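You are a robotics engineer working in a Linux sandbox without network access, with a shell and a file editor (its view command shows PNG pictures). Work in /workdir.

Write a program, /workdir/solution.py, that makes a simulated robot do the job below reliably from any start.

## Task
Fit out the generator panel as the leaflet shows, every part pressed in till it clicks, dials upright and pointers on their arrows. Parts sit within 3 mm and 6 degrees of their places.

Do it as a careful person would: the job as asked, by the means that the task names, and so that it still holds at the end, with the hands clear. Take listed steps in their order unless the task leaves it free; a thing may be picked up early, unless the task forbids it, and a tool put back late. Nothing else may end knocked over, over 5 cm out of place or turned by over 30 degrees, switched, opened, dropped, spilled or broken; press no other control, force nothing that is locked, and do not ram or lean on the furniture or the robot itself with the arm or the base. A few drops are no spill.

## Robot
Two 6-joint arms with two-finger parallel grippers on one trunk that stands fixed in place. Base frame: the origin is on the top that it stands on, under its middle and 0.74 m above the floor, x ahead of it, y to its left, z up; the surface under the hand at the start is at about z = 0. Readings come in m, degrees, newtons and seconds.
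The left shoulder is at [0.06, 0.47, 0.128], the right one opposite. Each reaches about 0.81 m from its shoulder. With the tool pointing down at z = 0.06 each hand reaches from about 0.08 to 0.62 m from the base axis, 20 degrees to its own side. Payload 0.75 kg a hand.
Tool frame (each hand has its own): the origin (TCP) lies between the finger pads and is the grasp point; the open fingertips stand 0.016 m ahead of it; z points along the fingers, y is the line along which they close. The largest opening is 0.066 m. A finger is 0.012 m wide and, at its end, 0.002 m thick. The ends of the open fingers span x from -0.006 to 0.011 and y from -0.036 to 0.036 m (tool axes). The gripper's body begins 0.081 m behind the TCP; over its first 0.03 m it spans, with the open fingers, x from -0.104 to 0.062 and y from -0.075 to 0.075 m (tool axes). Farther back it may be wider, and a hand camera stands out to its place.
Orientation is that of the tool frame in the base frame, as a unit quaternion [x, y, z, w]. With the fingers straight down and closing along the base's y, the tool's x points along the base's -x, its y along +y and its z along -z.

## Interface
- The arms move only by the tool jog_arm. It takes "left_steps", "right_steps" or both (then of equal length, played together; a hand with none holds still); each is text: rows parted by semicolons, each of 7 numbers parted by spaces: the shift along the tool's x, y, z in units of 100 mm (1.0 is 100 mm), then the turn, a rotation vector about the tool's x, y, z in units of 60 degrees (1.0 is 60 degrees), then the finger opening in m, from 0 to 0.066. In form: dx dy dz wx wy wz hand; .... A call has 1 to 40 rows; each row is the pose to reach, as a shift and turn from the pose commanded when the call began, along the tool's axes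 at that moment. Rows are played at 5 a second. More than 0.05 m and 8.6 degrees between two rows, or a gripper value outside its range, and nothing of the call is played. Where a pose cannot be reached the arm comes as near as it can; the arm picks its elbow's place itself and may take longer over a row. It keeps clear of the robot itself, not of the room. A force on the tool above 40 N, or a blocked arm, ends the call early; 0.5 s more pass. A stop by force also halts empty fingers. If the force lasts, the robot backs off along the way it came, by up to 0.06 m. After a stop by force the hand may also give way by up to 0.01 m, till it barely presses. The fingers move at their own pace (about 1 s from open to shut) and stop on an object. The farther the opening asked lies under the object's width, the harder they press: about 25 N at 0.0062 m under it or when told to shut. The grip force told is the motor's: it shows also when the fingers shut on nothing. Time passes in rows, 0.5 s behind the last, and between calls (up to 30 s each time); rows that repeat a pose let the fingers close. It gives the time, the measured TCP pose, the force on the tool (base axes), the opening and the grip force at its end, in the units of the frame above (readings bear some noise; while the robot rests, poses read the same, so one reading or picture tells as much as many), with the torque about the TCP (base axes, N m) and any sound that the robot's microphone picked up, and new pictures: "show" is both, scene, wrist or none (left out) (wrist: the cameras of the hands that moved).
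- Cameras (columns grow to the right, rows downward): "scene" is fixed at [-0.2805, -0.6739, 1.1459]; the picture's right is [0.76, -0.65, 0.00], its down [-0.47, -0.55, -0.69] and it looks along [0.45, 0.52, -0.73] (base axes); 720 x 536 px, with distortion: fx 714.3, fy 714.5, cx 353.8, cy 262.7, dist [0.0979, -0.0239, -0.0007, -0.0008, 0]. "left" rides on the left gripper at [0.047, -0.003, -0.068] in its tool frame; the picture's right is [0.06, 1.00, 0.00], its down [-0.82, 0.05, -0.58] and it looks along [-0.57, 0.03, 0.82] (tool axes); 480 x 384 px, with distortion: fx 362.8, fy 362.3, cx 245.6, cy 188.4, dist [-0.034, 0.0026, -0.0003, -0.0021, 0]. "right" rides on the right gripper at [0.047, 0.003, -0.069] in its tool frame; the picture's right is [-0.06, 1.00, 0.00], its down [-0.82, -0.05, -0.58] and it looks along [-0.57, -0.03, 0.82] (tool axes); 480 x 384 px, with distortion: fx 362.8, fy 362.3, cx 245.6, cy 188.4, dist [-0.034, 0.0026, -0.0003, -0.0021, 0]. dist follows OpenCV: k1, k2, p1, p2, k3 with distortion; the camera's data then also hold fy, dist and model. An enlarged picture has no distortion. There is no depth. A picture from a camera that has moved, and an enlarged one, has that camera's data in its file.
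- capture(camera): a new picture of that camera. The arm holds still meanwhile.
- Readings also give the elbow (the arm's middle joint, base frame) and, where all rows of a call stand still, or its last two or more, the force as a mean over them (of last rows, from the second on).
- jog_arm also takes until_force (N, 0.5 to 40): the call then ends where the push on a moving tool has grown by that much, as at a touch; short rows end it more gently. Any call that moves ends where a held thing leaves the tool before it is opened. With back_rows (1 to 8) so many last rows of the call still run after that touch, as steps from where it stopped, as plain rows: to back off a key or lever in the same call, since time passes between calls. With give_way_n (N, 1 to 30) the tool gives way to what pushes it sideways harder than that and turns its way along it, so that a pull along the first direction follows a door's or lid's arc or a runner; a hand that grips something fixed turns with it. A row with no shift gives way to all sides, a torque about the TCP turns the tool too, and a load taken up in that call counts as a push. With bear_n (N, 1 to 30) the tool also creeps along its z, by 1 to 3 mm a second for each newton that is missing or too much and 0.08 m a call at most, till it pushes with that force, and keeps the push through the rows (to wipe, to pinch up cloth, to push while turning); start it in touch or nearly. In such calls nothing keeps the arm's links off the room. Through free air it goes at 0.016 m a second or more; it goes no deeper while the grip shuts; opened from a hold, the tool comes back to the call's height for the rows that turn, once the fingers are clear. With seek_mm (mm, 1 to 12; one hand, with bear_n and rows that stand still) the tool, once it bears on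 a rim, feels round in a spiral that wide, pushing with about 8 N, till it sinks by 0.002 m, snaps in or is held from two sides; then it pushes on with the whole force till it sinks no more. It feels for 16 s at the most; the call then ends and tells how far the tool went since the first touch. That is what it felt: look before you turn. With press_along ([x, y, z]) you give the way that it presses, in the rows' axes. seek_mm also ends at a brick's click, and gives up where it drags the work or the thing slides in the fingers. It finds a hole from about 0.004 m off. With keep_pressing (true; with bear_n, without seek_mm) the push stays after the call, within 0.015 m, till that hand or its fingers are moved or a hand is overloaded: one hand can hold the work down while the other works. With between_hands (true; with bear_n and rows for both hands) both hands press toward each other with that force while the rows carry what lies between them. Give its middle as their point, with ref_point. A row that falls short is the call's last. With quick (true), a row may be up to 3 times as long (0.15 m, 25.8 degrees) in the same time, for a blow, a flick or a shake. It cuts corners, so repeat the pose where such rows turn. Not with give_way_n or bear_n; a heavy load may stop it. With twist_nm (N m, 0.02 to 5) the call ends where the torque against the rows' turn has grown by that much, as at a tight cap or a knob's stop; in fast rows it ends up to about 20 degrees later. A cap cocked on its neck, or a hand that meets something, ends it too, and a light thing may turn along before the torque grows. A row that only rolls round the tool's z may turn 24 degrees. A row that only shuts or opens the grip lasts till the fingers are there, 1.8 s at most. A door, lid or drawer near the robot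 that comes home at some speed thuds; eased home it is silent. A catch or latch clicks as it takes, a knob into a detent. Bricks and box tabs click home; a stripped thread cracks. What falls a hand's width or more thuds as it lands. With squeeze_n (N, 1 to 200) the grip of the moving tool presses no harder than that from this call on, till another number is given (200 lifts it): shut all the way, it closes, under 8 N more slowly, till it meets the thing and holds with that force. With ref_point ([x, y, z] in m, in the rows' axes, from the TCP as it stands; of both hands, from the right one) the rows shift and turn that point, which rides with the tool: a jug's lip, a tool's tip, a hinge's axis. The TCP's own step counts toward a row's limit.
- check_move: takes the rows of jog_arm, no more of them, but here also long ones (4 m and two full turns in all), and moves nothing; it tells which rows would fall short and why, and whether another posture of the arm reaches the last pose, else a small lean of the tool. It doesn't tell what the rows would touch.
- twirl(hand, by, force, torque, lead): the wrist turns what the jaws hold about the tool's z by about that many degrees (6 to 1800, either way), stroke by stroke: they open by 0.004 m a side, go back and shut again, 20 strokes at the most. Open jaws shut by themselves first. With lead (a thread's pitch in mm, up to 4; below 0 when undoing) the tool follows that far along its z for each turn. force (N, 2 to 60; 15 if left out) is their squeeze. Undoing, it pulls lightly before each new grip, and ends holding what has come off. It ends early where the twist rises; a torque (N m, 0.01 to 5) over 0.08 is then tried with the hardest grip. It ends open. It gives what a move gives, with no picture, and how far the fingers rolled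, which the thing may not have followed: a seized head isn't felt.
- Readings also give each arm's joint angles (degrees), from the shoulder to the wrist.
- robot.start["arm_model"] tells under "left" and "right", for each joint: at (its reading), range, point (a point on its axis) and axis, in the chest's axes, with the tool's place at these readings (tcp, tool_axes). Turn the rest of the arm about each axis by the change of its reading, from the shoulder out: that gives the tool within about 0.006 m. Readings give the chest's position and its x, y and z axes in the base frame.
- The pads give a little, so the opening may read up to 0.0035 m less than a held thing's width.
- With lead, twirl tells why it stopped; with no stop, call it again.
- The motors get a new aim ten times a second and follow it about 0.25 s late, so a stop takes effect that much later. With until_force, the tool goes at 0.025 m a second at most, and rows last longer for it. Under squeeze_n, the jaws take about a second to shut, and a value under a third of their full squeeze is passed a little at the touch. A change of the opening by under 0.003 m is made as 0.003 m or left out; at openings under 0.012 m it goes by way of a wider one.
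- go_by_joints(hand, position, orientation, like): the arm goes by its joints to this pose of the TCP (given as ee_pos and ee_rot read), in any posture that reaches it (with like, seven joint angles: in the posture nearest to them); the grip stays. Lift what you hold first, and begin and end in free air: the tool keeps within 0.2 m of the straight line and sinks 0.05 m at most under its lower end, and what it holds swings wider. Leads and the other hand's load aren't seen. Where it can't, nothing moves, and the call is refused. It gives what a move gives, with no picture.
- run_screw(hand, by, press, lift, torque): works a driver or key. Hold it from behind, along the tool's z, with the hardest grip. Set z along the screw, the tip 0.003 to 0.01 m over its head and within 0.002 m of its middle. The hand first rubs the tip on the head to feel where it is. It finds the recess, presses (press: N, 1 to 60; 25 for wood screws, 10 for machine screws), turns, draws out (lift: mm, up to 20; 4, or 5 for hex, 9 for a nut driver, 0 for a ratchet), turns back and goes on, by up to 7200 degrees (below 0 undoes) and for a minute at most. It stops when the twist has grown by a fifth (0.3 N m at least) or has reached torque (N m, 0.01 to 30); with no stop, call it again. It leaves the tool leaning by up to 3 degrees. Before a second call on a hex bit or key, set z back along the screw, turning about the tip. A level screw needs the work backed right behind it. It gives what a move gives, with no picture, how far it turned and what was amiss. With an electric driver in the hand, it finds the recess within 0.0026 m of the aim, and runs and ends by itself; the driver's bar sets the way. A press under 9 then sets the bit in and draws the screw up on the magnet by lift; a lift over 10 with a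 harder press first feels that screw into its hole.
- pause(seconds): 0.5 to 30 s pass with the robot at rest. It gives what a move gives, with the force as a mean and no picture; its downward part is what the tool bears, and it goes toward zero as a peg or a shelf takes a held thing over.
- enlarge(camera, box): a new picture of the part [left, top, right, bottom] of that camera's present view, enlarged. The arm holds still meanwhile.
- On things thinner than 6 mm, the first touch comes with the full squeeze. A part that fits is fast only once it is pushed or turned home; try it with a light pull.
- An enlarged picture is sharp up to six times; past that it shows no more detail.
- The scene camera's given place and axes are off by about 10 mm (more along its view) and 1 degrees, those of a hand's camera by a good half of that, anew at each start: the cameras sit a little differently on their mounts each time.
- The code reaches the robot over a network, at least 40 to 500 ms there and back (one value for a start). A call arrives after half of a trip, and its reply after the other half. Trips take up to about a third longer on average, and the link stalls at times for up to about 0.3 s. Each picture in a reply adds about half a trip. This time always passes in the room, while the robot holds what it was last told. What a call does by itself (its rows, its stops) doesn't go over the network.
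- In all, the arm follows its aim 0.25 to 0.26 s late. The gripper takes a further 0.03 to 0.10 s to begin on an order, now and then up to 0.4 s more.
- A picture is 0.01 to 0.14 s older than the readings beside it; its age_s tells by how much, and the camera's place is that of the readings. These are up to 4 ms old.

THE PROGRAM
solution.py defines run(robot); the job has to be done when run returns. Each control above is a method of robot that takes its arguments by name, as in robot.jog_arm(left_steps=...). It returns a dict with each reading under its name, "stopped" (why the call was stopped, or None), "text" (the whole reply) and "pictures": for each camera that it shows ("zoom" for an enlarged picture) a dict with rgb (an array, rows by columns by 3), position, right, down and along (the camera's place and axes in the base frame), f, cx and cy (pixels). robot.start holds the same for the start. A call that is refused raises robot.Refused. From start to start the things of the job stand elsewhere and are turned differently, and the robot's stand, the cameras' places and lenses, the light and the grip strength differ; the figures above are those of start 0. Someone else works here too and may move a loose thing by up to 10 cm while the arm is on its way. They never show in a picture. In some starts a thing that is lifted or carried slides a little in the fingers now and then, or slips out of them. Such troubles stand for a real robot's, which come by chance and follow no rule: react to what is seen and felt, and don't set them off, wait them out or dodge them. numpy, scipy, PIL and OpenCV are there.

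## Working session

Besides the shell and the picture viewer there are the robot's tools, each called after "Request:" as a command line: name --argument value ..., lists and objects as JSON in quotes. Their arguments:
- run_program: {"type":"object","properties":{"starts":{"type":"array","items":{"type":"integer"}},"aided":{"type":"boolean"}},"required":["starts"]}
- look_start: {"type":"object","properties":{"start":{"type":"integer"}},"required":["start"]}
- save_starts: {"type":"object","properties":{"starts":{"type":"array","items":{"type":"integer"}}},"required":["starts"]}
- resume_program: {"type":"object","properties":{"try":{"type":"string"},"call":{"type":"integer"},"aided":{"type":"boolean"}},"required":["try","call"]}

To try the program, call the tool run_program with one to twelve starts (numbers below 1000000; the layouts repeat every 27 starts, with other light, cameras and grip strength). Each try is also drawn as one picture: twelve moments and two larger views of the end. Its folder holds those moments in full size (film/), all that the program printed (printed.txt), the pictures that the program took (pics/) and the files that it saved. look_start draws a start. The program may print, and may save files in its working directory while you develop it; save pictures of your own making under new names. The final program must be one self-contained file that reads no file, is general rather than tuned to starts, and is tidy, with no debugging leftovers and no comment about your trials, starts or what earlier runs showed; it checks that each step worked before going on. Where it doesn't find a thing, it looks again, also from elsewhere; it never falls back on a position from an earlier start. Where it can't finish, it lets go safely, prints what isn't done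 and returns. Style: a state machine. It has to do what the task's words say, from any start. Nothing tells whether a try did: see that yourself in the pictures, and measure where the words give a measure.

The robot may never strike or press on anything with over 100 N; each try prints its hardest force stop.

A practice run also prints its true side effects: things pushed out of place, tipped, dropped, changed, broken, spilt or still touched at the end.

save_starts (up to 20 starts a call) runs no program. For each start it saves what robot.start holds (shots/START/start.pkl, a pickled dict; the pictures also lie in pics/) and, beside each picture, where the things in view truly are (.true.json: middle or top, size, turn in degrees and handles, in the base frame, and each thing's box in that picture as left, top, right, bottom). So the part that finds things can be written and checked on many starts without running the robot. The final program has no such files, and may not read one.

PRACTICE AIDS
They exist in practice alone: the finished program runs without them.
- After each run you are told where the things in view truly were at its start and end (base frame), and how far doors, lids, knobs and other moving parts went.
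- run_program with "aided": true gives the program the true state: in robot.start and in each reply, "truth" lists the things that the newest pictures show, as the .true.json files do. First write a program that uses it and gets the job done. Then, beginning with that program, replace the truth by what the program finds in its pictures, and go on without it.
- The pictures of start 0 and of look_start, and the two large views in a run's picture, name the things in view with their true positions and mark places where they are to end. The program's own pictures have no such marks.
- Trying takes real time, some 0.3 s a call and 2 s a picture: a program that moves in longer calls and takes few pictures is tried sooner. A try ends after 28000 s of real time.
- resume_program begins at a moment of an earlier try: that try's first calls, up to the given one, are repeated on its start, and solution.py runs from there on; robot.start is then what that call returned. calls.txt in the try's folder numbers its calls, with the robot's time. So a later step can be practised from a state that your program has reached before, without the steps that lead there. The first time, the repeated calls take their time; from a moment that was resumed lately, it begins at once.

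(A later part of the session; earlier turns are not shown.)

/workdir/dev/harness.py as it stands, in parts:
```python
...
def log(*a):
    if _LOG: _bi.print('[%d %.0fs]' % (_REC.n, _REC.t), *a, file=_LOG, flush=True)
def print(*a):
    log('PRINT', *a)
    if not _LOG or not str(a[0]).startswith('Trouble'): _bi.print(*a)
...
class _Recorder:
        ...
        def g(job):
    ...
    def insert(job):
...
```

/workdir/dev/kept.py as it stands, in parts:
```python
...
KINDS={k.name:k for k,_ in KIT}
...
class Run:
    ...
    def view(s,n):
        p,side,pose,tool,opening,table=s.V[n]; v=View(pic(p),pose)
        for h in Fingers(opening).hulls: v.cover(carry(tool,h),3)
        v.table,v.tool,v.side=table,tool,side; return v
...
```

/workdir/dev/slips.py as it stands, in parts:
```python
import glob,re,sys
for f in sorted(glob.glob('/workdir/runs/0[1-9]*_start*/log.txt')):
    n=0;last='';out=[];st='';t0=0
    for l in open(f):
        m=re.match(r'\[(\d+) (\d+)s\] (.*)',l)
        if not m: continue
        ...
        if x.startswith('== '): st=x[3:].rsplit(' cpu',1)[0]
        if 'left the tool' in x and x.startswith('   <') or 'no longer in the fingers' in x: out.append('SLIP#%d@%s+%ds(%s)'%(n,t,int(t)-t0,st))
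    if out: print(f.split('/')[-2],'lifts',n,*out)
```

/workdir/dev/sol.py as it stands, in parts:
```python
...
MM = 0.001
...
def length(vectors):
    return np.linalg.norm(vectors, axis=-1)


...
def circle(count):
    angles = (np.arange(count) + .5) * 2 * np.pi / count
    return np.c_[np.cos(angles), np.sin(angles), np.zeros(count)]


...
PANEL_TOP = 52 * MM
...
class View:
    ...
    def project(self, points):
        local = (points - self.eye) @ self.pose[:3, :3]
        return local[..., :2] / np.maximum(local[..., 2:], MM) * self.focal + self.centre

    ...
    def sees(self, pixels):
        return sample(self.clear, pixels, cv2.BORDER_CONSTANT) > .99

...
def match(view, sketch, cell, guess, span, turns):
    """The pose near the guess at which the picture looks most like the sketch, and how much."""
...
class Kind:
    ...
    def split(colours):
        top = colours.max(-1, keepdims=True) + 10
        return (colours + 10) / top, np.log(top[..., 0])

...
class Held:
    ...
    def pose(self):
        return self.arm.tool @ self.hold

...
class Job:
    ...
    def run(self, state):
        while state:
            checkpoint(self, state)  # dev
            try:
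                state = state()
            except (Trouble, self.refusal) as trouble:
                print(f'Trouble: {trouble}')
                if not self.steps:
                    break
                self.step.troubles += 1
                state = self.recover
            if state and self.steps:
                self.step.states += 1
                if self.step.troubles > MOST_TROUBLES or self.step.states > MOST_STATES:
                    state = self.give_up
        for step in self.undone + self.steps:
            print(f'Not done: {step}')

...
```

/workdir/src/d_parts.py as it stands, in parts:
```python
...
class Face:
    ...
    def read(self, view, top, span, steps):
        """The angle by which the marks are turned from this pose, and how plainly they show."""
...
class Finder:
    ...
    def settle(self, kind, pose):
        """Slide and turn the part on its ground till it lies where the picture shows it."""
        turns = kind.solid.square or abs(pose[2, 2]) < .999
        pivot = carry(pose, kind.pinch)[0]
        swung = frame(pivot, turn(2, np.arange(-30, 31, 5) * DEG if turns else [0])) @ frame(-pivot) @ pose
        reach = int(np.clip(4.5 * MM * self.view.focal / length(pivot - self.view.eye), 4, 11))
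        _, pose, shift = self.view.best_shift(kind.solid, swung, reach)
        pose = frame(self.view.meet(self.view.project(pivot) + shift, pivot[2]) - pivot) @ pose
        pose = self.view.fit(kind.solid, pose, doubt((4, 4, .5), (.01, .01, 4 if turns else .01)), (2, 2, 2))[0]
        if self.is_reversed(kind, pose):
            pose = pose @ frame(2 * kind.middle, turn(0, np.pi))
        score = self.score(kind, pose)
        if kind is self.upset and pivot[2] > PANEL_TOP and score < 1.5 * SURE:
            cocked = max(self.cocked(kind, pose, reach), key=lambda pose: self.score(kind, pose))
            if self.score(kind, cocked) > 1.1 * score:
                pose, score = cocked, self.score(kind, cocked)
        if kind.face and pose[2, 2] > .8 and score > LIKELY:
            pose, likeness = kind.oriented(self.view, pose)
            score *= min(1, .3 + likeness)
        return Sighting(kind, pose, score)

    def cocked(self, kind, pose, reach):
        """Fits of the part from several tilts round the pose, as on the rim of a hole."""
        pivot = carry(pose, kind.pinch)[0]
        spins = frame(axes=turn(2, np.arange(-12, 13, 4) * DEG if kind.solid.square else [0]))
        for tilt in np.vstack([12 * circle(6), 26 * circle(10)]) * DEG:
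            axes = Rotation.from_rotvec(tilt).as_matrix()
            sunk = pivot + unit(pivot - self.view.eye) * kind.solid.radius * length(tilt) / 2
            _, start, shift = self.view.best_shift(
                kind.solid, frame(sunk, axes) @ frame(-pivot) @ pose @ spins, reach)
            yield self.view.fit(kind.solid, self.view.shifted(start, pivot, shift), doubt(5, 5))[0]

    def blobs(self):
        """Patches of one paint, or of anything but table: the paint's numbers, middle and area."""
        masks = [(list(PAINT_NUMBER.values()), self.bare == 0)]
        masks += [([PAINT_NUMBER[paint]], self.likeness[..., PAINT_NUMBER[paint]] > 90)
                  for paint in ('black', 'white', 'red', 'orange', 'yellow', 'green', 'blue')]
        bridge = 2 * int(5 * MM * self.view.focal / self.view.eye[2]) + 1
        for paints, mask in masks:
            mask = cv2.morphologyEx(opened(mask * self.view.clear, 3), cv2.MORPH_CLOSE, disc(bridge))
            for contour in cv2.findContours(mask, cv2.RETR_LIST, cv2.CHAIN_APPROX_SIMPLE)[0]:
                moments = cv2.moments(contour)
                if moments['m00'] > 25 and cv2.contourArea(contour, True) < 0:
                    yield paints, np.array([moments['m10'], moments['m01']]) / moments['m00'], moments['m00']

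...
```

Request:
run_program --starts '[2,6,7,8,12,14,16,22,23]'

```text
start 2: the program ran to its end; ended at 1167 s after 631 calls; force stops 0; side effects: none; picture: runs/035_start2/film.png
truly, at the start (base frame, m): generator panel middle [0.249, 0.115, 0.033], turned -11.0 degrees; square speed meter middle [0.516, 0.499, 0.02], turned -96.0 degrees; round oil gauge middle [0.499, -0.071, 0.02], turned -116.0 degrees; alarm buzzer middle [0.203, 0.282, 0.017], turned 107.0 degrees; red mushroom button middle [0.093, -0.1, 0.024], turned -126.0 degrees; panel bulb middle [0.393, 0.505, 0.007], turned -96.0 degrees; panel bulb middle [0.323, -0.066, 0.007], turned 65.0 degrees; panel bulb middle [0.238, 0.386, 0.007], turned -126.0 degrees; panel bulb middle [0.157, -0.097, 0.007], turned 147.0 degrees; white lamp lens middle [0.47, 0.028, 0.014], turned 30.0 degrees; green lamp lens middle [0.288, 0.385, 0.014], turned -161.0 degrees; orange lamp lens middle [0.369, -0.067, 0.014], turned 18.0 degrees; red lamp lens middle [0.135, 0.318, 0.014], turned -166.0 degrees; blue push button middle [0.431, -0.095, 0.013], turned -83.0 degrees; green push button middle [0.372, 0.427, 0.013], turned -68.0 degrees; red push button middle [0.581, -0.054, 0.013], turned 142.0 degrees
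truly, at the end (base frame, m): generator panel middle [0.249, 0.115, 0.033], turned -11.0 degrees; square speed meter middle [0.144, 0.196, 0.044], turned -11.0 degrees; round oil gauge middle [0.218, 0.182, 0.044], turned -11.0 degrees; alarm buzzer middle [0.289, 0.169, 0.049], turned 38.0 degrees; red mushroom button middle [0.093, -0.1, 0.024], turned -126.0 degrees; panel bulb middle [0.393, 0.505, 0.007], turned -96.0 degrees; panel bulb middle [0.323, -0.066, 0.007], turned 65.0 degrees; panel bulb middle [0.238, 0.386, 0.007], turned -126.0 degrees; panel bulb middle [0.157, -0.097, 0.007], turned 147.0 degrees; white lamp lens middle [0.47, 0.028, 0.014], turned 30.0 degrees; green lamp lens middle [0.288, 0.385, 0.014], turned -161.0 degrees; orange lamp lens middle [0.369, -0.067, 0.014], turned 18.0 degrees; red lamp lens middle [0.135, 0.318, 0.014], turned -166.0 degrees; blue push button middle [0.431, -0.095, 0.013], turned -83.0 degrees; green push button middle [0.372, 0.427, 0.013], turned -68.0 degrees; red push button middle [0.581, -0.054, 0.013], turned 142.0 degrees

start 6: the program ran to its end; ended at 587 s after 349 calls; force stops 0; side effects: none; picture: runs/035_start6/film.png
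truly, at the start (base frame, m): generator panel middle [0.319, 0.168, 0.033], turned -89.0 degrees; square speed meter middle [0.503, 0.544, 0.02], turned -106.0 degrees; round oil gauge middle [0.34, -0.077, 0.02], turned 167.0 degrees; alarm buzzer middle [0.256, 0.425, 0.017], turned 96.0 degrees; red mushroom button middle [0.143, -0.124, 0.024], turned 113.0 degrees; panel bulb middle [0.255, 0.368, 0.007], turned 87.0 degrees; panel bulb middle [0.471, 0.036, 0.007], turned 108.0 degrees; panel bulb middle [0.453, 0.391, 0.007], turned -162.0 degrees; panel bulb middle [0.148, -0.026, 0.007], turned 163.0 degrees; white lamp lens middle [0.355, -0.172, 0.014], turned 154.0 degrees; green lamp lens middle [0.151, 0.291, 0.014], turned 69.0 degrees; orange lamp lens middle [0.502, -0.149, 0.014], turned -4.0 degrees; red lamp lens middle [0.603, 0.483, 0.014], turned -36.0 degrees; blue push button middle [0.154, 0.109, 0.013], turned -109.0 degrees; green push button middle [0.16, 0.166, 0.013], turned 111.0 degrees; red push button middle [0.217, -0.088, 0.013], turned -175.0 degrees
truly, at the end (base frame, m): generator panel middle [0.319, 0.168, 0.033], turned -89.0 degrees; round oil gauge middle [0.378, 0.211, 0.044], turned -90.0 degrees; alarm buzzer middle [0.379, 0.139, 0.049], turned 125.0 degrees; red mushroom button middle [0.143, -0.124, 0.024], turned 113.0 degrees; panel bulb middle [0.471, 0.036, 0.007], turned 108.0 degrees; panel bulb middle [0.453, 0.391, 0.007], turned -162.0 degrees; panel bulb middle [0.148, -0.026, 0.007], turned 163.0 degrees; white lamp lens middle [0.355, -0.172, 0.014], turned 154.0 degrees; green lamp lens middle [0.151, 0.291, 0.014], turned 69.0 degrees; orange lamp lens middle [0.502, -0.149, 0.014], turned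 -4.0 degrees; red lamp lens middle [0.603, 0.483, 0.014], turned -36.0 degrees; blue push button middle [0.154, 0.109, 0.013], turned -109.0 degrees; green push button middle [0.16, 0.166, 0.013], turned 111.0 degrees; red push button middle [0.217, -0.088, 0.013], turned -175.0 degrees; yellow push button middle [0.164, 0.227, 0.013], turned -42.0 degrees; black pointer knob middle [0.271, 0.507, 0.009], turned -131.0 degrees

start 7: the program ran to its end; ended at 1318 s after 576 calls; force stops 0; side effects: none; picture: runs/035_start7/film.png
truly, at the start (base frame, m): generator panel middle [0.324, 0.148, 0.033], turned -85.0 degrees; square speed meter middle [0.089, 0.333, 0.02], turned 112.0 degrees; round oil gauge middle [0.565, -0.193, 0.02], turned 22.0 degrees; alarm buzzer middle [0.328, 0.383, 0.017], turned -79.0 degrees; red mushroom button middle [0.093, -0.11, 0.024], turned 149.0 degrees; panel bulb middle [0.177, 0.39, 0.007], turned -20.0 degrees; panel bulb middle [0.153, 0.151, 0.007], turned -135.0 degrees; panel bulb middle [0.581, 0.424, 0.007], turned 96.0 degrees; panel bulb middle [0.419, -0.128, 0.007], turned 148.0 degrees; white lamp lens middle [0.479, -0.157, 0.014], turned -36.0 degrees; green lamp lens middle [0.081, 0.169, 0.014], turned -163.0 degrees; orange lamp lens middle [0.167, 0.071, 0.014], turned 17.0 degrees; red lamp lens middle [0.516, 0.339, 0.014], turned -77.0 degrees; blue push button middle [0.179, -0.058, 0.013], turned 31.0 degrees; green push button middle [0.505, 0.422, 0.013], turned -175.0 degrees; red push button middle [0.236, -0.152, 0.013], turned -118.0 degrees
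truly, at the end (base frame, m): generator panel middle [0.324, 0.148, 0.033], turned -85.0 degrees; square speed meter middle [0.371, 0.265, 0.069], turned -84.0 degrees; round oil gauge middle [0.565, -0.193, 0.02], turned 22.0 degrees; alarm buzzer middle [0.328, 0.383, 0.017], turned -79.0 degrees; red mushroom button middle [0.093, -0.11, 0.024], turned 149.0 degrees; panel bulb middle [0.177, 0.39, 0.007], turned -20.0 degrees; panel bulb middle [0.153, 0.151, 0.007], turned -135.0 degrees; panel bulb middle [0.581, 0.424, 0.007], turned 96.0 degrees; panel bulb middle [0.419, -0.128, 0.007], turned 148.0 degrees; white lamp lens middle [0.479, -0.157, 0.014], turned -36.0 degrees; green lamp lens middle [0.081, 0.169, 0.014], turned -163.0 degrees; orange lamp lens middle [0.167, 0.071, 0.014], turned 17.0 degrees; red lamp lens middle [0.516, 0.339, 0.014], turned -77.0 degrees; blue push button middle [0.179, -0.058, 0.013], turned 31.0 degrees; green push button middle [0.505, 0.422, 0.013], turned -175.0 degrees; red push button middle [0.236, -0.152, 0.013], turned -118.0 degrees

start 8: the program ran to its end; ended at 728 s after 418 calls; force stops 0; side effects: none; picture: runs/035_start8/film.png
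truly, at the start (base frame, m): generator panel middle [0.32, 0.16, 0.033], turned -90.0 degrees; square speed meter middle [0.493, 0.457, 0.02], turned 19.0 degrees; round oil gauge middle [0.546, -0.125, 0.02], turned -103.0 degrees; alarm buzzer middle [0.263, 0.401, 0.017], turned -45.0 degrees; red mushroom button middle [0.349, -0.163, 0.024], turned 90.0 degrees; panel bulb middle [0.442, 0.547, 0.007], turned -69.0 degrees; panel bulb middle [0.435, -0.077, 0.007], turned 80.0 degrees; panel bulb middle [0.459, 0.131, 0.007], turned 80.0 degrees; panel bulb middle [0.17, 0.161, 0.007], turned 46.0 degrees; white lamp lens middle [0.463, 0.06, 0.014], turned 2.0 degrees; green lamp lens middle [0.196, 0.457, 0.014], turned 32.0 degrees; orange lamp lens middle [0.363, -0.087, 0.014], turned -93.0 degrees; red lamp lens middle [0.32, 0.38, 0.014], turned -174.0 degrees; blue push button middle [0.299, -0.089, 0.013], turned 53.0 degrees; green push button middle [0.294, 0.469, 0.013], turned 165.0 degrees; red push button middle [0.169, 0.032, 0.013], turned -15.0 degrees
truly, at the end (base frame, m): generator panel middle [0.32, 0.16, 0.033], turned -90.0 degrees; square speed meter middle [0.38, 0.278, 0.044], turned -90.0 degrees; round oil gauge middle [0.38, 0.202, 0.044], turned -90.0 degrees; alarm buzzer middle [0.38, 0.13, 0.049], turned 177.0 degrees; red mushroom button middle [0.349, -0.163, 0.024], turned 90.0 degrees; panel bulb middle [0.442, 0.547, 0.007], turned -69.0 degrees; panel bulb middle [0.435, -0.077, 0.007], turned 80.0 degrees; panel bulb middle [0.459, 0.131, 0.007], turned 80.0 degrees; panel bulb middle [0.17, 0.161, 0.007], turned 46.0 degrees; white lamp lens middle [0.463, 0.06, 0.014], turned 2.0 degrees; green lamp lens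 middle [0.196, 0.457, 0.014], turned 32.0 degrees; orange lamp lens middle [0.363, -0.087, 0.014], turned -93.0 degrees; red lamp lens middle [0.32, 0.38, 0.014], turned -174.0 degrees; blue push button middle [0.299, -0.089, 0.013], turned 53.0 degrees; green push button middle [0.294, 0.469, 0.013], turned 165.0 degrees; red push button middle [0.169, 0.032, 0.013], turned -15.0 degrees

start 12: the program ran to its end; ended at 590 s after 374 calls; force stops 0; side effects: none; picture: runs/035_start12/film.png
truly, at the start (base frame, m): generator panel middle [0.328, 0.218, 0.033], turned -94.0 degrees; square speed meter middle [0.456, 0.513, 0.02], turned 91.0 degrees; round oil gauge middle [0.604, -0.156, 0.02], turned -141.0 degrees; alarm buzzer middle [0.043, 0.307, 0.017], turned 21.0 degrees; red mushroom button middle [0.161, 0.051, 0.024], turned 56.0 degrees; panel bulb middle [0.161, 0.585, 0.007], turned -156.0 degrees; panel bulb middle [0.47, 0.118, 0.007], turned -98.0 degrees; panel bulb middle [0.554, 0.439, 0.007], turned -53.0 degrees; panel bulb middle [0.235, -0.025, 0.007], turned -156.0 degrees; white lamp lens middle [0.285, -0.013, 0.014], turned 33.0 degrees; green lamp lens middle [0.491, 0.443, 0.014], turned -39.0 degrees; orange lamp lens middle [0.49, -0.075, 0.014], turned -122.0 degrees; red lamp lens middle [0.126, 0.246, 0.014], turned 1.0 degrees; blue push button middle [0.406, -0.114, 0.013], turned -18.0 degrees; green push button middle [0.106, 0.314, 0.013], turned -128.0 degrees; red push button middle [0.377, -0.011, 0.013], turned 165.0 degrees
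truly, at the end (base frame, m): generator panel middle [0.328, 0.218, 0.033], turned -94.0 degrees; square speed meter middle [0.397, 0.331, 0.044], turned -94.0 degrees; round oil gauge middle [0.391, 0.256, 0.044], turned -94.0 degrees; alarm buzzer middle [0.386, 0.184, 0.049], turned -102.0 degrees; red mushroom button middle [0.161, 0.051, 0.024], turned 56.0 degrees; panel bulb middle [0.161, 0.585, 0.007], turned -156.0 degrees; panel bulb middle [0.47, 0.118, 0.007], turned -98.0 degrees; panel bulb middle [0.554, 0.439, 0.007], turned -53.0 degrees; panel bulb middle [0.235, -0.025, 0.007], turned -156.0 degrees; white lamp lens middle [0.285, -0.013, 0.014], turned 33.0 degrees; green lamp lens middle [0.491, 0.443, 0.014], turned -39.0 degrees; orange lamp lens middle [0.49, -0.075, 0.014], turned -122.0 degrees; red lamp lens middle [0.126, 0.246, 0.014], turned 1.0 degrees; blue push button middle [0.406, -0.114, 0.013], turned -18.0 degrees; green push button middle [0.106, 0.314, 0.013], turned -128.0 degrees; red push button middle [0.377, -0.011, 0.013], turned 165.0 degrees

start 14: the program ran to its end; ended at 1374 s after 676 calls; force stops 0; side effects: none; picture: runs/035_start14/film.png
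truly, at the start (base frame, m): generator panel middle [0.32, 0.11, 0.033], turned -90.0 degrees; square speed meter middle [0.436, 0.347, 0.02], turned 133.0 degrees; round oil gauge middle [0.28, -0.212, 0.02], turned 165.0 degrees; alarm buzzer middle [0.293, 0.351, 0.017], turned -171.0 degrees; red mushroom button middle [0.42, -0.145, 0.024], turned 39.0 degrees; panel bulb middle [0.47, 0.27, 0.007], turned 105.0 degrees; panel bulb middle [0.186, 0.027, 0.007], turned -163.0 degrees; panel bulb middle [0.257, 0.399, 0.007], turned -40.0 degrees; panel bulb middle [0.549, -0.185, 0.007], turned 16.0 degrees; white lamp lens middle [0.61, -0.179, 0.014], turned -173.0 degrees; green lamp lens middle [0.458, 0.489, 0.014], turned -60.0 degrees; orange lamp lens middle [0.27, -0.139, 0.014], turned -90.0 degrees; red lamp lens middle [0.516, 0.397, 0.014], turned 158.0 degrees; blue push button middle [0.148, -0.136, 0.013], turned 17.0 degrees; green push button middle [0.111, 0.115, 0.013], turned -85.0 degrees; red push button middle [0.495, -0.171, 0.013], turned -154.0 degrees
truly, at the end (base frame, m): generator panel middle [0.32, 0.11, 0.033], turned -90.0 degrees; square speed meter middle [0.38, 0.228, 0.044], turned -90.0 degrees; round oil gauge middle [0.38, 0.152, 0.044], turned -90.0 degrees; alarm buzzer middle [0.456, 0.078, 0.014], turned 123.0 degrees; red mushroom button middle [0.42, -0.145, 0.024], turned 39.0 degrees; panel bulb middle [0.47, 0.27, 0.007], turned 105.0 degrees; panel bulb middle [0.186, 0.027, 0.007], turned -163.0 degrees; panel bulb middle [0.257, 0.399, 0.007], turned -40.0 degrees; panel bulb middle [0.549, -0.185, 0.007], turned 16.0 degrees; white lamp lens middle [0.61, -0.179, 0.014], turned -173.0 degrees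; green lamp lens middle [0.458, 0.489, 0.014], turned -60.0 degrees; orange lamp lens middle [0.27, -0.139, 0.014], turned -90.0 degrees; red lamp lens middle [0.516, 0.397, 0.014], turned 158.0 degrees; blue push button middle [0.148, -0.136, 0.013], turned 17.0 degrees; green push button middle [0.111, 0.115, 0.013], turned -85.0 degrees; red push button middle [0.495, -0.171, 0.013], turned -154.0 degrees

start 16: the program ran to its end; ended at 1432 s after 671 calls; force stops 0; side effects: none; picture: runs/035_start16/film.png
truly, at the start (base frame, m): generator panel middle [0.323, 0.106, 0.033], turned -90.0 degrees; square speed meter middle [0.536, 0.342, 0.02], turned 101.0 degrees; round oil gauge middle [0.451, -0.169, 0.02], turned 180.0 degrees; alarm buzzer middle [0.387, 0.399, 0.017], turned 92.0 degrees; red mushroom button middle [0.265, -0.123, 0.024], turned -86.0 degrees; panel bulb middle [0.435, 0.323, 0.007], turned -146.0 degrees; panel bulb middle [0.207, -0.099, 0.007], turned 87.0 degrees; panel bulb middle [0.148, 0.195, 0.007], turned 115.0 degrees; panel bulb middle [0.1, 0.051, 0.007], turned -15.0 degrees; white lamp lens middle [0.122, 0.101, 0.014], turned 111.0 degrees; green lamp lens middle [0.293, 0.358, 0.014], turned -30.0 degrees; orange lamp lens middle [0.337, -0.197, 0.014], turned -171.0 degrees; red lamp lens middle [0.357, 0.327, 0.014], turned 125.0 degrees; blue push button middle [0.069, -0.106, 0.013], turned 40.0 degrees; green push button middle [0.228, 0.393, 0.013], turned -28.0 degrees; red push button middle [0.147, -0.122, 0.013], turned 171.0 degrees
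truly, at the end (base frame, m): generator panel middle [0.323, 0.106, 0.033], turned -90.0 degrees; square speed meter middle [0.384, 0.219, 0.068], turned -160.0 degrees; round oil gauge middle [0.382, 0.144, 0.063], turned -69.0 degrees; alarm buzzer middle [0.387, 0.399, 0.017], turned 92.0 degrees; red mushroom button middle [0.265, -0.123, 0.024], turned -86.0 degrees; panel bulb middle [0.435, 0.323, 0.007], turned -146.0 degrees; panel bulb middle [0.207, -0.099, 0.007], turned 87.0 degrees; panel bulb middle [0.148, 0.195, 0.007], turned 115.0 degrees; panel bulb middle [0.1, 0.051, 0.007], turned -15.0 degrees; white lamp lens middle [0.122, 0.101, 0.014], turned 111.0 degrees; green lamp lens middle [0.293, 0.358, 0.014], turned -30.0 degrees; orange lamp lens middle [0.337, -0.197, 0.014], turned -171.0 degrees; red lamp lens middle [0.357, 0.327, 0.014], turned 125.0 degrees; blue push button middle [0.069, -0.106, 0.013], turned 40.0 degrees; green push button middle [0.228, 0.393, 0.013], turned -28.0 degrees; red push button middle [0.147, -0.122, 0.013], turned 171.0 degrees

start 22: the program ran to its end; ended at 1314 s after 602 calls; force stops 0; side effects: gp gauge is still touched; picture: runs/035_start22/film.png
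truly, at the start (base frame, m): generator panel middle [0.288, 0.142, 0.033], turned -90.0 degrees; square speed meter middle [0.452, 0.369, 0.02], turned -34.0 degrees; round oil gauge middle [0.577, -0.223, 0.02], turned -150.0 degrees; alarm buzzer middle [0.276, 0.342, 0.017], turned 74.0 degrees; red mushroom button middle [0.461, -0.055, 0.024], turned 44.0 degrees; panel bulb middle [0.321, 0.389, 0.007], turned 97.0 degrees; panel bulb middle [0.383, -0.117, 0.007], turned -179.0 degrees; panel bulb middle [0.47, 0.439, 0.007], turned 67.0 degrees; panel bulb middle [0.46, -0.15, 0.007], turned 110.0 degrees; white lamp lens middle [0.174, -0.143, 0.014], turned -173.0 degrees; green lamp lens middle [0.429, 0.15, 0.014], turned -36.0 degrees; orange lamp lens middle [0.295, -0.212, 0.014], turned 165.0 degrees; red lamp lens middle [0.517, 0.481, 0.014], turned 62.0 degrees; blue push button middle [0.279, -0.101, 0.013], turned 172.0 degrees; green push button middle [0.436, 0.293, 0.013], turned 104.0 degrees; red push button middle [0.06, -0.069, 0.013], turned 25.0 degrees
truly, at the end (base frame, m): generator panel middle [0.288, 0.142, 0.033], turned -90.0 degrees; square speed meter middle [0.349, 0.259, 0.07], turned -102.0 degrees; round oil gauge middle [0.445, 0.031, 0.069], turned -135.0 degrees; alarm buzzer middle [0.276, 0.342, 0.017], turned 74.0 degrees; red mushroom button middle [0.461, -0.055, 0.024], turned 44.0 degrees; panel bulb middle [0.321, 0.389, 0.007], turned 97.0 degrees; panel bulb middle [0.383, -0.117, 0.007], turned -179.0 degrees; panel bulb middle [0.47, 0.439, 0.007], turned 67.0 degrees; panel bulb middle [0.46, -0.15, 0.007], turned 110.0 degrees; white lamp lens middle [0.174, -0.143, 0.014], turned -173.0 degrees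; green lamp lens middle [0.429, 0.15, 0.014], turned -36.0 degrees; orange lamp lens middle [0.295, -0.212, 0.014], turned 165.0 degrees; red lamp lens middle [0.517, 0.481, 0.014], turned 62.0 degrees; blue push button middle [0.279, -0.101, 0.013], turned 172.0 degrees; green push button middle [0.436, 0.293, 0.013], turned 104.0 degrees; red push button middle [0.06, -0.069, 0.013], turned 25.0 degrees

start 23: the program ran to its end; ended at 1444 s after 692 calls; force stops 0; side effects: none; picture: runs/035_start23/film.png
truly, at the start (base frame, m): generator panel middle [0.32, 0.11, 0.033], turned -90.0 degrees; square speed meter middle [0.287, 0.457, 0.02], turned -77.0 degrees; round oil gauge middle [0.557, -0.234, 0.02], turned 175.0 degrees; alarm buzzer middle [0.49, 0.429, 0.017], turned -174.0 degrees; red mushroom button middle [0.275, -0.108, 0.024], turned 135.0 degrees; panel bulb middle [0.055, 0.297, 0.007], turned 68.0 degrees; panel bulb middle [0.172, -0.121, 0.007], turned 35.0 degrees; panel bulb middle [0.474, 0.14, 0.007], turned -91.0 degrees; panel bulb middle [0.226, -0.181, 0.007], turned 145.0 degrees; white lamp lens middle [0.16, -0.048, 0.014], turned 154.0 degrees; green lamp lens middle [0.33, 0.382, 0.014], turned -53.0 degrees; orange lamp lens middle [0.356, -0.14, 0.014], turned 42.0 degrees; red lamp lens middle [0.533, 0.481, 0.014], turned 32.0 degrees; blue push button middle [0.127, 0.04, 0.013], turned -77.0 degrees; green push button middle [0.104, 0.151, 0.013], turned -115.0 degrees; red push button middle [0.444, -0.173, 0.013], turned 118.0 degrees
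truly, at the end (base frame, m): generator panel middle [0.32, 0.11, 0.033], turned -90.0 degrees; square speed meter middle [0.38, 0.228, 0.044], turned -90.0 degrees; round oil gauge middle [0.38, 0.152, 0.044], turned -90.0 degrees; alarm buzzer middle [0.491, 0.2, 0.014], turned -68.0 degrees; red mushroom button middle [0.275, -0.108, 0.024], turned 135.0 degrees; panel bulb middle [0.055, 0.297, 0.007], turned 68.0 degrees; panel bulb middle [0.172, -0.121, 0.007], turned 35.0 degrees; panel bulb middle [0.512, 0.198, 0.006], turned 0.0 degrees; panel bulb middle [0.226, -0.181, 0.007], turned 145.0 degrees; white lamp lens middle [0.16, -0.048, 0.014], turned 154.0 degrees; green lamp lens middle [0.33, 0.382, 0.014], turned -53.0 degrees; orange lamp lens middle [0.356, -0.14, 0.014], turned 42.0 degrees; red lamp lens middle [0.533, 0.481, 0.014], turned 32.0 degrees; blue push button middle [0.127, 0.04, 0.013], turned -77.0 degrees; green push button middle [0.104, 0.151, 0.013], turned -115.0 degrees; red push button middle [0.444, -0.173, 0.013], turned 118.0 degrees
```

```bash
cd /workdir; cat > dev/tr.py <<'E'
# tr.py runs.. : troubles and legs, repeated ones folded
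import sys,re,itertools
for r in sys.argv[1:]:
    out=[]
    for l in open(r+'/log.txt'):
        m=re.match(r'\[(\d+) (\d+)s\] (.*)',l)
        if not m: continue
        c,t,x=m.groups()
        if x.startswith('PRINT'): out.append((x[6:].replace('Trouble: ','').replace('the ','')[:60],c))
        elif x.startswith('leg'): q=re.match(r'leg (.*?) \[(.*?)\] (\S+) (\w)\w+ lean (\S+)',x); out.append(('|%s %s r%s %s%s'%(q[1].split()[-1],','.join(q[2].replace('.','').split()),q[3],q[4],q[5]),c))
        elif 'snap' in x: out.append(('SNAP',c))
        elif 'left the tool' in x: out.append(('SLIP',c))
    print(r.split('/')[-1],' '.join('%s@%s%s'%(k,g[0][1],' x%d'%len(g) if len(g)>1 else '')+';' for k,g in ((k,list(g)) for k,g in itertools.groupby(out,key=lambda e:e[0])))[:1100])
E
python3 dev/tr.py runs/035_start*
```

```text
035_start12 |meter 450,513,20 r1.0 l-0@103; TESTDROP [-0. -1. 62.]@119; |meter 389,329,71 r0.96 l-15@126; SNAP@151; |gauge 605,-152,18 r1.0 r30@160; |gauge 261,-90,20 r1.0 l10@183; TESTDROP [ 6.  1. 49.]@201; |gauge 385,267,60 r0.92 l17@209; oil gauge does not show where it was@212; |gauge 386,262,61 r0.8 l3@216; |gauge 263,541,18 r1.0 l-0@240; SNAP@277; |buzzer 39,307,16 r1.0 l30@285; TESTDROP [ 3.  3. 46.]@301; |buzzer 360,206,59 r0.11 l39@317; |buzzer 438,483,16 r1.0 l-0@342; SNAP@371;
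035_start14 |meter 436,347,18 r1.0 l-0@104; TESTDROP [ 1.  5. 54.]@120; |meter 381,231,59 r0.81 l-36@135; SNAP@160; |gauge 281,-211,18 r1.0 l-45@168; |gauge 378,418,20 r1.0 l-0@191; TESTDROP [  69. -136.   73.]@206; |gauge 246,83,70 r1.0 l-5@214; SNAP@252; |buzzer 294,353,16 r1.0 l-0@259; TESTDROP [-1. -2. 56.]@274; |buzzer 405,-434,15 r0.09 r5@407; buzzer does not show where it was@409; buzzer was not found@556 x2;
035_start16 |meter 539,344,19 r1.0 l5@95; TESTDROP [-3. -3. 63.]@112; speed meter was not found@223 x4; |gauge 454,-169,16 r1.0 r15@524; |gauge 170,-2,20 r1.0 l10@548; TESTDROP [-2.  1. 51.]@565; oil gauge was not found@671;
035_start2 |meter 512,505,16 r1.0 l5@104; TESTDROP [-3.  2. 63.]@121; |meter 37,252,21 r1.0 l-30@130; |meter 260,330,20 r1.0 l-10@153; SNAP@208; |gauge 505,-65,17 r1.0 r30@215; TESTDROP [-3.  3. 45.]@236; |gauge 224,176,55 r0.94 l17@244; fingers shut to 43 mm on oil gauge@253; oil gauge was not found@373; |gauge 223,179,63 r0.71 l-0@399; |gauge 381,359,19 r1.0 l5@423; oil gauge sticks on its way into socket@460; |gauge 354,265,17 r1.0 l10@475; SNAP@535; |buzzer 202,284,16 r1.0 l-0@542; TESTDROP [ 5.  2. 52.]@558; |buzzer 285,172,63 r-0.53 l-7@565; buzzer does not show where it was@568; |buzzer 283,173,60 r0.57 l16@577; |buzzer 378,271,15 r1.0 l-0@600; SNAP@626;
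035_start22 |meter 451,370,19 r1.0 l-0@101; TESTDROP [-5.  1. 49.]@116; speed meter was not found@222 x4; |gauge 574,-220,16 r1.0 r20@565; |gauge 440,30,20 r1.0 l5@587;
035_start23 |meter 285,462,19 r1.0 l-0@108; TESTDROP [ 147. -112.   73.]@124; |meter 271,87,71 r1.0 l-5@130; SNAP@156; |gauge 563,-227,16 r1.0 r10@165; |gauge 439,-89,20 r1.0 l-30@189; TESTDROP [-1. -3. 50.]@206; |gauge 388,162,56 r0.96 l6@213; oil gauge does not show where it was@216; |gauge 392,159,55 r0.95 l16@222; fingers shut to 44 mm on oil gauge@229; |gauge 386,160,59 r0.86 l21@276; fingers shut to 44 mm on oil gauge@284; |gauge 387,161,61 r0.76 l-0@289; |gauge 288,451,17 r1.0 l-0@314; SNAP@364; |buzzer 489,436,14 r1.0 l-0@371; TESTDROP [ 1. -2. 52.]@386; buzzer was not found@492 x2;
035_start6 |meter 509,550,19 r1.0 l-0@99; TESTDROP [241. -88.  75.]@116; |meter 301,45,71 r1.0 l-5@122; SNAP@148; |gauge 356,-72,18 r1.0 l15@156; TESTDROP [-23. -46.  74.]@176; |gauge 357,230,70 r1.0 l5@182; SNAP@219; |buzzer 265,428,16 r1.0 l-0@226; TESTDROP [ 0.  1. 56.]@244; |buzzer 486,244,15 r0.09 l10@266; |buzzer 341,492,14 r0.09 l-45@294; |buzzer 474,513,16 r1.0 l-5@319; SNAP@344;
035_start7 |meter 92,331,20 r1.0 l25@106; TESTDROP [ 1. -1. 57.]@122; speed meter was not found@243 x4;
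035_start8 |meter 501,457,19 r1.0 l-0@106; TESTDROP [ 31. -38.  75.]@121; |meter 408,236,75 r0.07 l-41@131; |meter 381,421,19 r1.0 l-5@155; SNAP@182; |gauge 554,-123,18 r1.0 r15@192; |gauge 230,-62,20 r1.0 l5@216; TESTDROP [-8. -2. 49.]@232; |gauge 392,200,64 r0.69 l7@245; |gauge 141,239,18 r1.0 l5@268; SNAP@320; |buzzer 270,403,16 r1.0 l-0@327; TESTDROP [ 2.  2. 45.]@343; |buzzer 380,135,57 r0.56 l6@360; |buzzer 382,421,16 r1.0 l-5@385; SNAP@413;
```

```bash
cd /workdir/dev; python3 t_on.py 035_7 meter 371 265 69 122 200 | cut -c1-150 | head -6; cp ../v/m.jpg ../v/m1.jpg; python3 t_on.py 035_22 meter 349 259 70 116 190 | cut -c1-150 | head -6; cp ../v/m.jpg ../v/m2.jpg;  python3 t_on.py 035_16 meter 384 219 68 112 190 | cut -c1-150 | head -6; cp ../v/m.jpg ../v/m3.jpg; python3 t_on.py 035_16 gauge 382 144 63 565 640 | cut -c1-150 | head -6; python3 -c "
import cv2,numpy as np
cv2.imwrite('../v/m.jpg',np.vstack([cv2.imread('../v/%s.jpg'%n)[:300] for n in ('m1','m2','m3','m')]))"
```

```text
125 left found [] | best 0.36 rise 0.88 paint 0.52 edges 0.62 [373. 264.  69.] [-0.34 -0.34  0.88] 0.4s
127 left found [] | best 0.28 rise 0.89 paint 0.38 edges 0.60 [373. 263.  70.] [-0.31 -0.34  0.89] 0.4s
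129 left found [] | best 0.31 rise 0.94 paint 0.38 edges 0.55 [372. 263.  69.] [-0.13 -0.31  0.94] 0.3s
131 left found [] | best 0.37 rise 0.88 paint 0.45 edges 0.63 [374. 265.  69.] [-0.33 -0.34  0.88] 0.4s
133 left found [] | best 0.18 rise -0.93 paint 0.34 edges 0.36 [372. 263.  64.] [ 0.13  0.35 -0.93] 0.7s
139 left found ['0.22 -0.2'] | best 0.22 rise -0.23 paint 0.36 edges 0.36 [378. 262.  75.] [-0.96  0.12 -0.23] 1.4s
119 left found ['0.20 0.3'] | best 0.20 rise 0.27 paint 0.48 edges 0.35 [352. 265.  71.] [-0.96 -0.11  0.27] 5.5s
121 left found [] | best 0.16 rise 0.98 paint 0.33 edges 0.32 [350. 266.  64.] [0.2  0.01 0.98] 2.2s
123 left found [] | best 0.15 rise 0.82 paint 0.58 edges 0.36 [346. 260.  72.] [ 0.29 -0.49  0.82] 2.6s
125 left found [] | best 0.20 rise -0.87 paint 0.36 edges 0.36 [354. 261.  64.] [-0.36  0.33 -0.87] 1.7s
127 left found [] | best 0.17 rise -0.96 paint 0.53 edges 0.21 [351. 267.  76.] [ 0.06  0.27 -0.96] 0.1s
151 left found [] | best 0.12 rise -0.90 paint 0.60 edges 0.33 [340. 259.  70.] [ 0.43 -0.06 -0.9 ] 1.3s
115 left found [] | best 0.15 rise -0.90 paint 0.45 edges 0.23 [387. 222.  65.] [-0.44 -0.01 -0.9 ] 5.3s
117 left found [] | best 0.15 rise 0.91 paint 0.43 edges 0.37 [387. 223.  72.] [ 0.41 -0.08  0.91] 1.2s
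119 left found [] | best 0.15 rise 0.87 paint 0.36 edges 0.26 [395. 227.  76.] [-0.42 -0.26  0.87] 2.0s
123 left found [] | best 0.17 rise 0.97 paint 0.41 edges 0.23 [383. 223.  76.] [ 0.17 -0.15  0.97] 2.5s
127 left found [] | best 0.11 rise 0.90 paint 0.15 edges 0.37 [383. 226.  70.] [0.43 0.08 0.9 ] 0.1s
139 left found [] | best 0.15 rise 0.90 paint 0.43 edges 0.28 [384. 222.  70.] [ 0.37 -0.23  0.9 ] 0.3s
568 left found [] | best 0.15 rise 0.90 paint 0.50 edges 0.25 [386. 147.  69.] [-0.14 -0.42  0.9 ] 2.2s
570 left found [] | best 0.12 rise 0.12 paint 0.43 edges 0.19 [387. 150.  75.] [-0.86  0.49  0.12] 3.1s
572 left found ['0.21 1.0'] | best 0.21 rise 1.00 paint 0.55 edges 0.44 [385. 136.  72.] [ 0. -0.  1.] 2.2s
584 left found ['0.25 1.0'] | best 0.25 rise 1.00 paint 0.57 edges 0.51 [382. 131.  72.] [ 0. -0.  1.] 2.7s
586 left found [] | best 0.09 rise 0.89 paint 0.36 edges 0.27 [386. 144.  67.] [-0.35 -0.3   0.89] 0.0s
592 left found [] | best 0.16 rise 0.98 paint 0.55 edges 0.30 [380. 135.  66.] [-0.07  0.16  0.98] 0.9s
```

View /workdir/v/m.jpg

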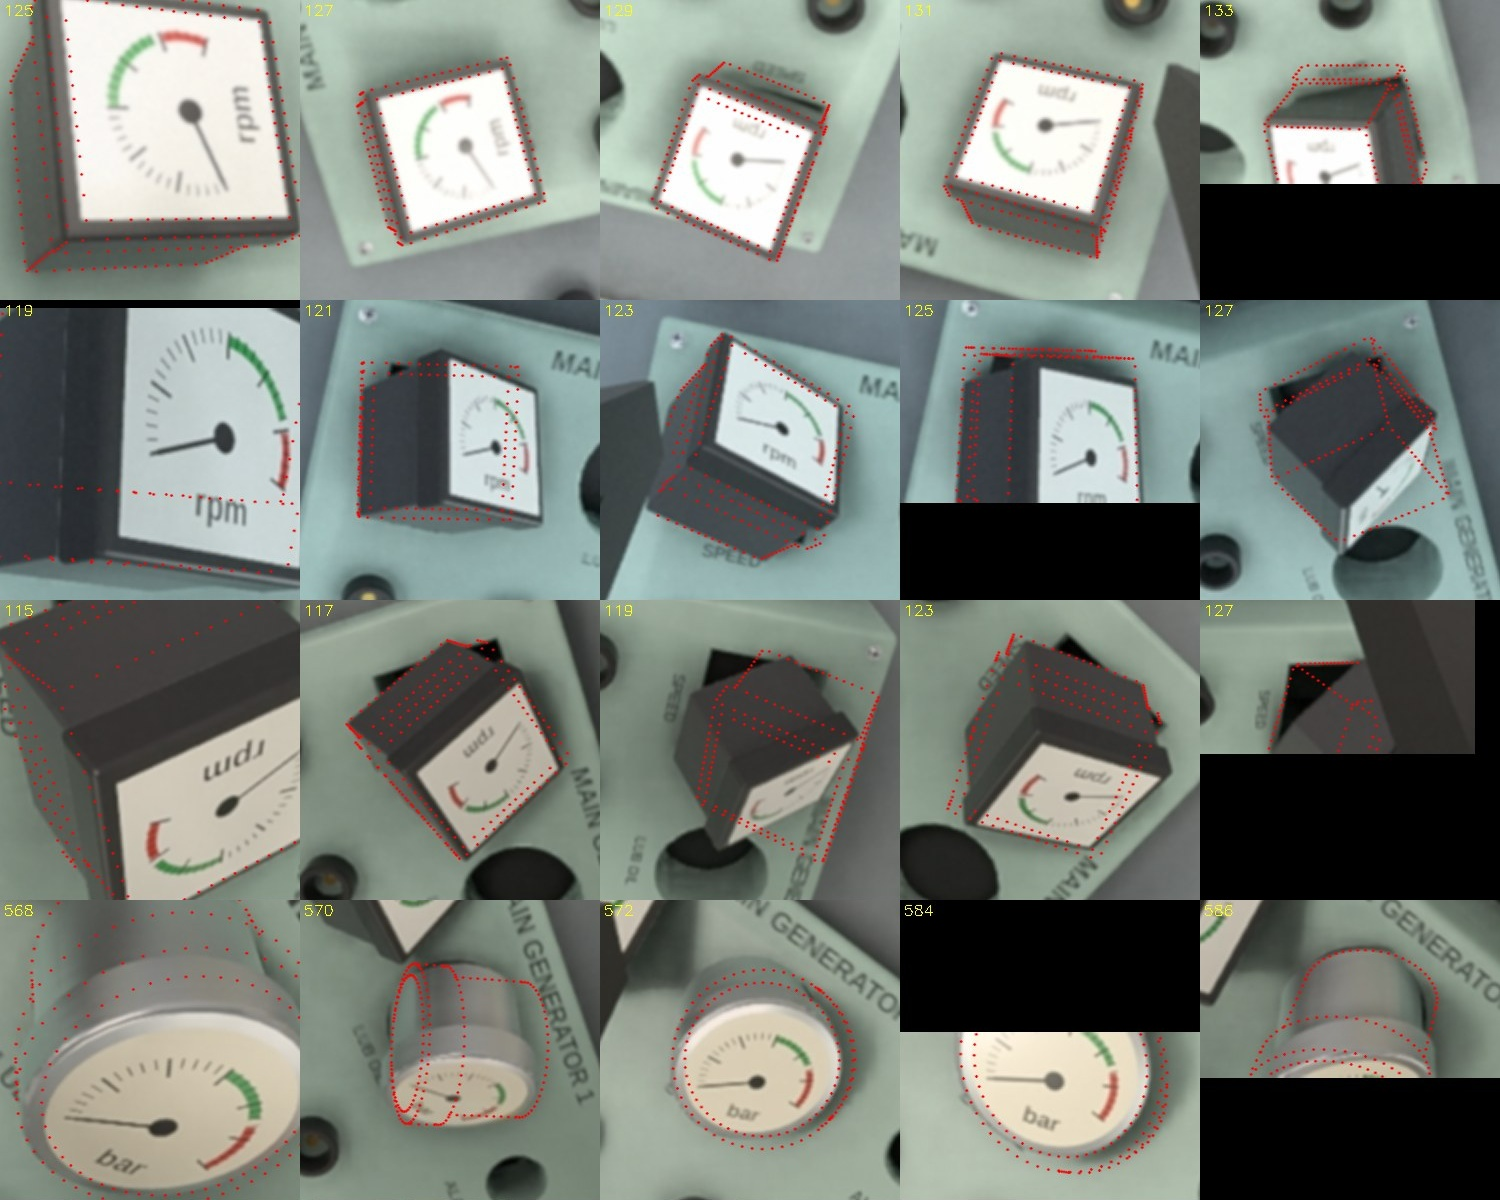

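```bash
cd /workdir; cat > /tmp/e.py <<'E'
import sys; sys.path.insert(0,'/workdir/dev')
from sub import sub
s=open('/workdir/src/d_parts.py').read()
a=s.index('        if kind is self.upset and pivot[2] > PANEL_TOP and score'); b=s.index('        if kind.face and pose[2, 2] > .8')
s=s[:a]+s[b:]
a=s.index('    def cocked(self'); b=s.index('    def blobs(self)')
s=s[:a]+s[b:]
open('/workdir/src/d_parts.py','w').write(s)
E
python3 /tmp/e.py; python3 dev/build.py "dict(until=2600)"; cd dev; cat > mk_cock.py <<'E'
from kept import *
C=[('034_11','meter',258,484,(402,8,71)),('035_12','meter',119,126,(389,329,71)),('035_12','gauge',201,216,(386,262,61)),('035_12','buzzer',301,317,(360,206,59)),
('035_14','meter',120,135,(381,231,59)),('035_16','meter',112,520,(384,219,68)),('035_16','gauge',565,670,(382,144,63)),('035_2','gauge',236,244,(224,176,55)),('035_2','gauge',256,399,(223,179,63)),
('035_2','buzzer',558,577,(283,173,60)),('035_22','meter',116,560,(349,259,70)),('035_23','gauge',206,222,(388,162,56)),('035_23','gauge',232,276,(386,160,59)),('035_7','meter',122,570,(371,265,69)),('035_8','gauge',232,245,(392,200,64)),('035_8','buzzer',343,360,(380,135,57)),
('035_14','gauge',206,214,(246,83,70)),('035_8','meter',121,131,(408,236,75)),('035_23','meter',124,130,(271,87,71))]
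D=[]
for r,k,n0,n1,at in C:
    R=Run(glob.glob('/workdir/runs/%s_start%s'%tuple(r.split('_')))[0]); at=np.array(at)*MM; L=[]
    for n in sorted(R.V):
        if n0<=n<=n1 and len(L)<5:
            v=R.view(n)
            if v.sees(v.project(at+.022*circle(8))).all() and length(v.eye-at)>.14: L.append((n,R.V[n]))
    D.append((r,[x for x in KINDS if k in x][0],at,[e for e in R.S if e[0]<=n0+4][-1][2],L)); print(r,k,[n for n,_ in L])
pickle.dump(D,open('cock.pkl','wb'))
E
python3 mk_cock.py
```

```text
2368 lines
034_11 meter [262, 264, 267, 269, 271]
035_12 meter [122, 124, 126]
035_12 gauge [205, 207, 209, 212, 216]
035_12 buzzer [315, 317]
035_14 meter [123, 125, 127, 131, 133]
035_16 meter [117, 119, 123, 139, 227]
035_16 gauge [570, 572, 601, 607]
035_2 gauge [240, 242, 244]
035_2 gauge [258, 260, 262, 264, 266]
035_2 buzzer [561, 563, 565, 573, 575]
035_22 meter [121, 123, 127, 226, 228]
035_23 gauge [211, 213, 216, 220, 222]
035_23 gauge [234, 236, 238, 240, 242]
035_7 meter [125, 127, 129, 131, 139]
035_8 gauge [237, 239, 241, 243, 245]
035_8 buzzer [347, 358, 360]
035_14 gauge [210, 212, 214]
035_8 meter [127, 129, 131]
035_23 meter [128, 130]
```

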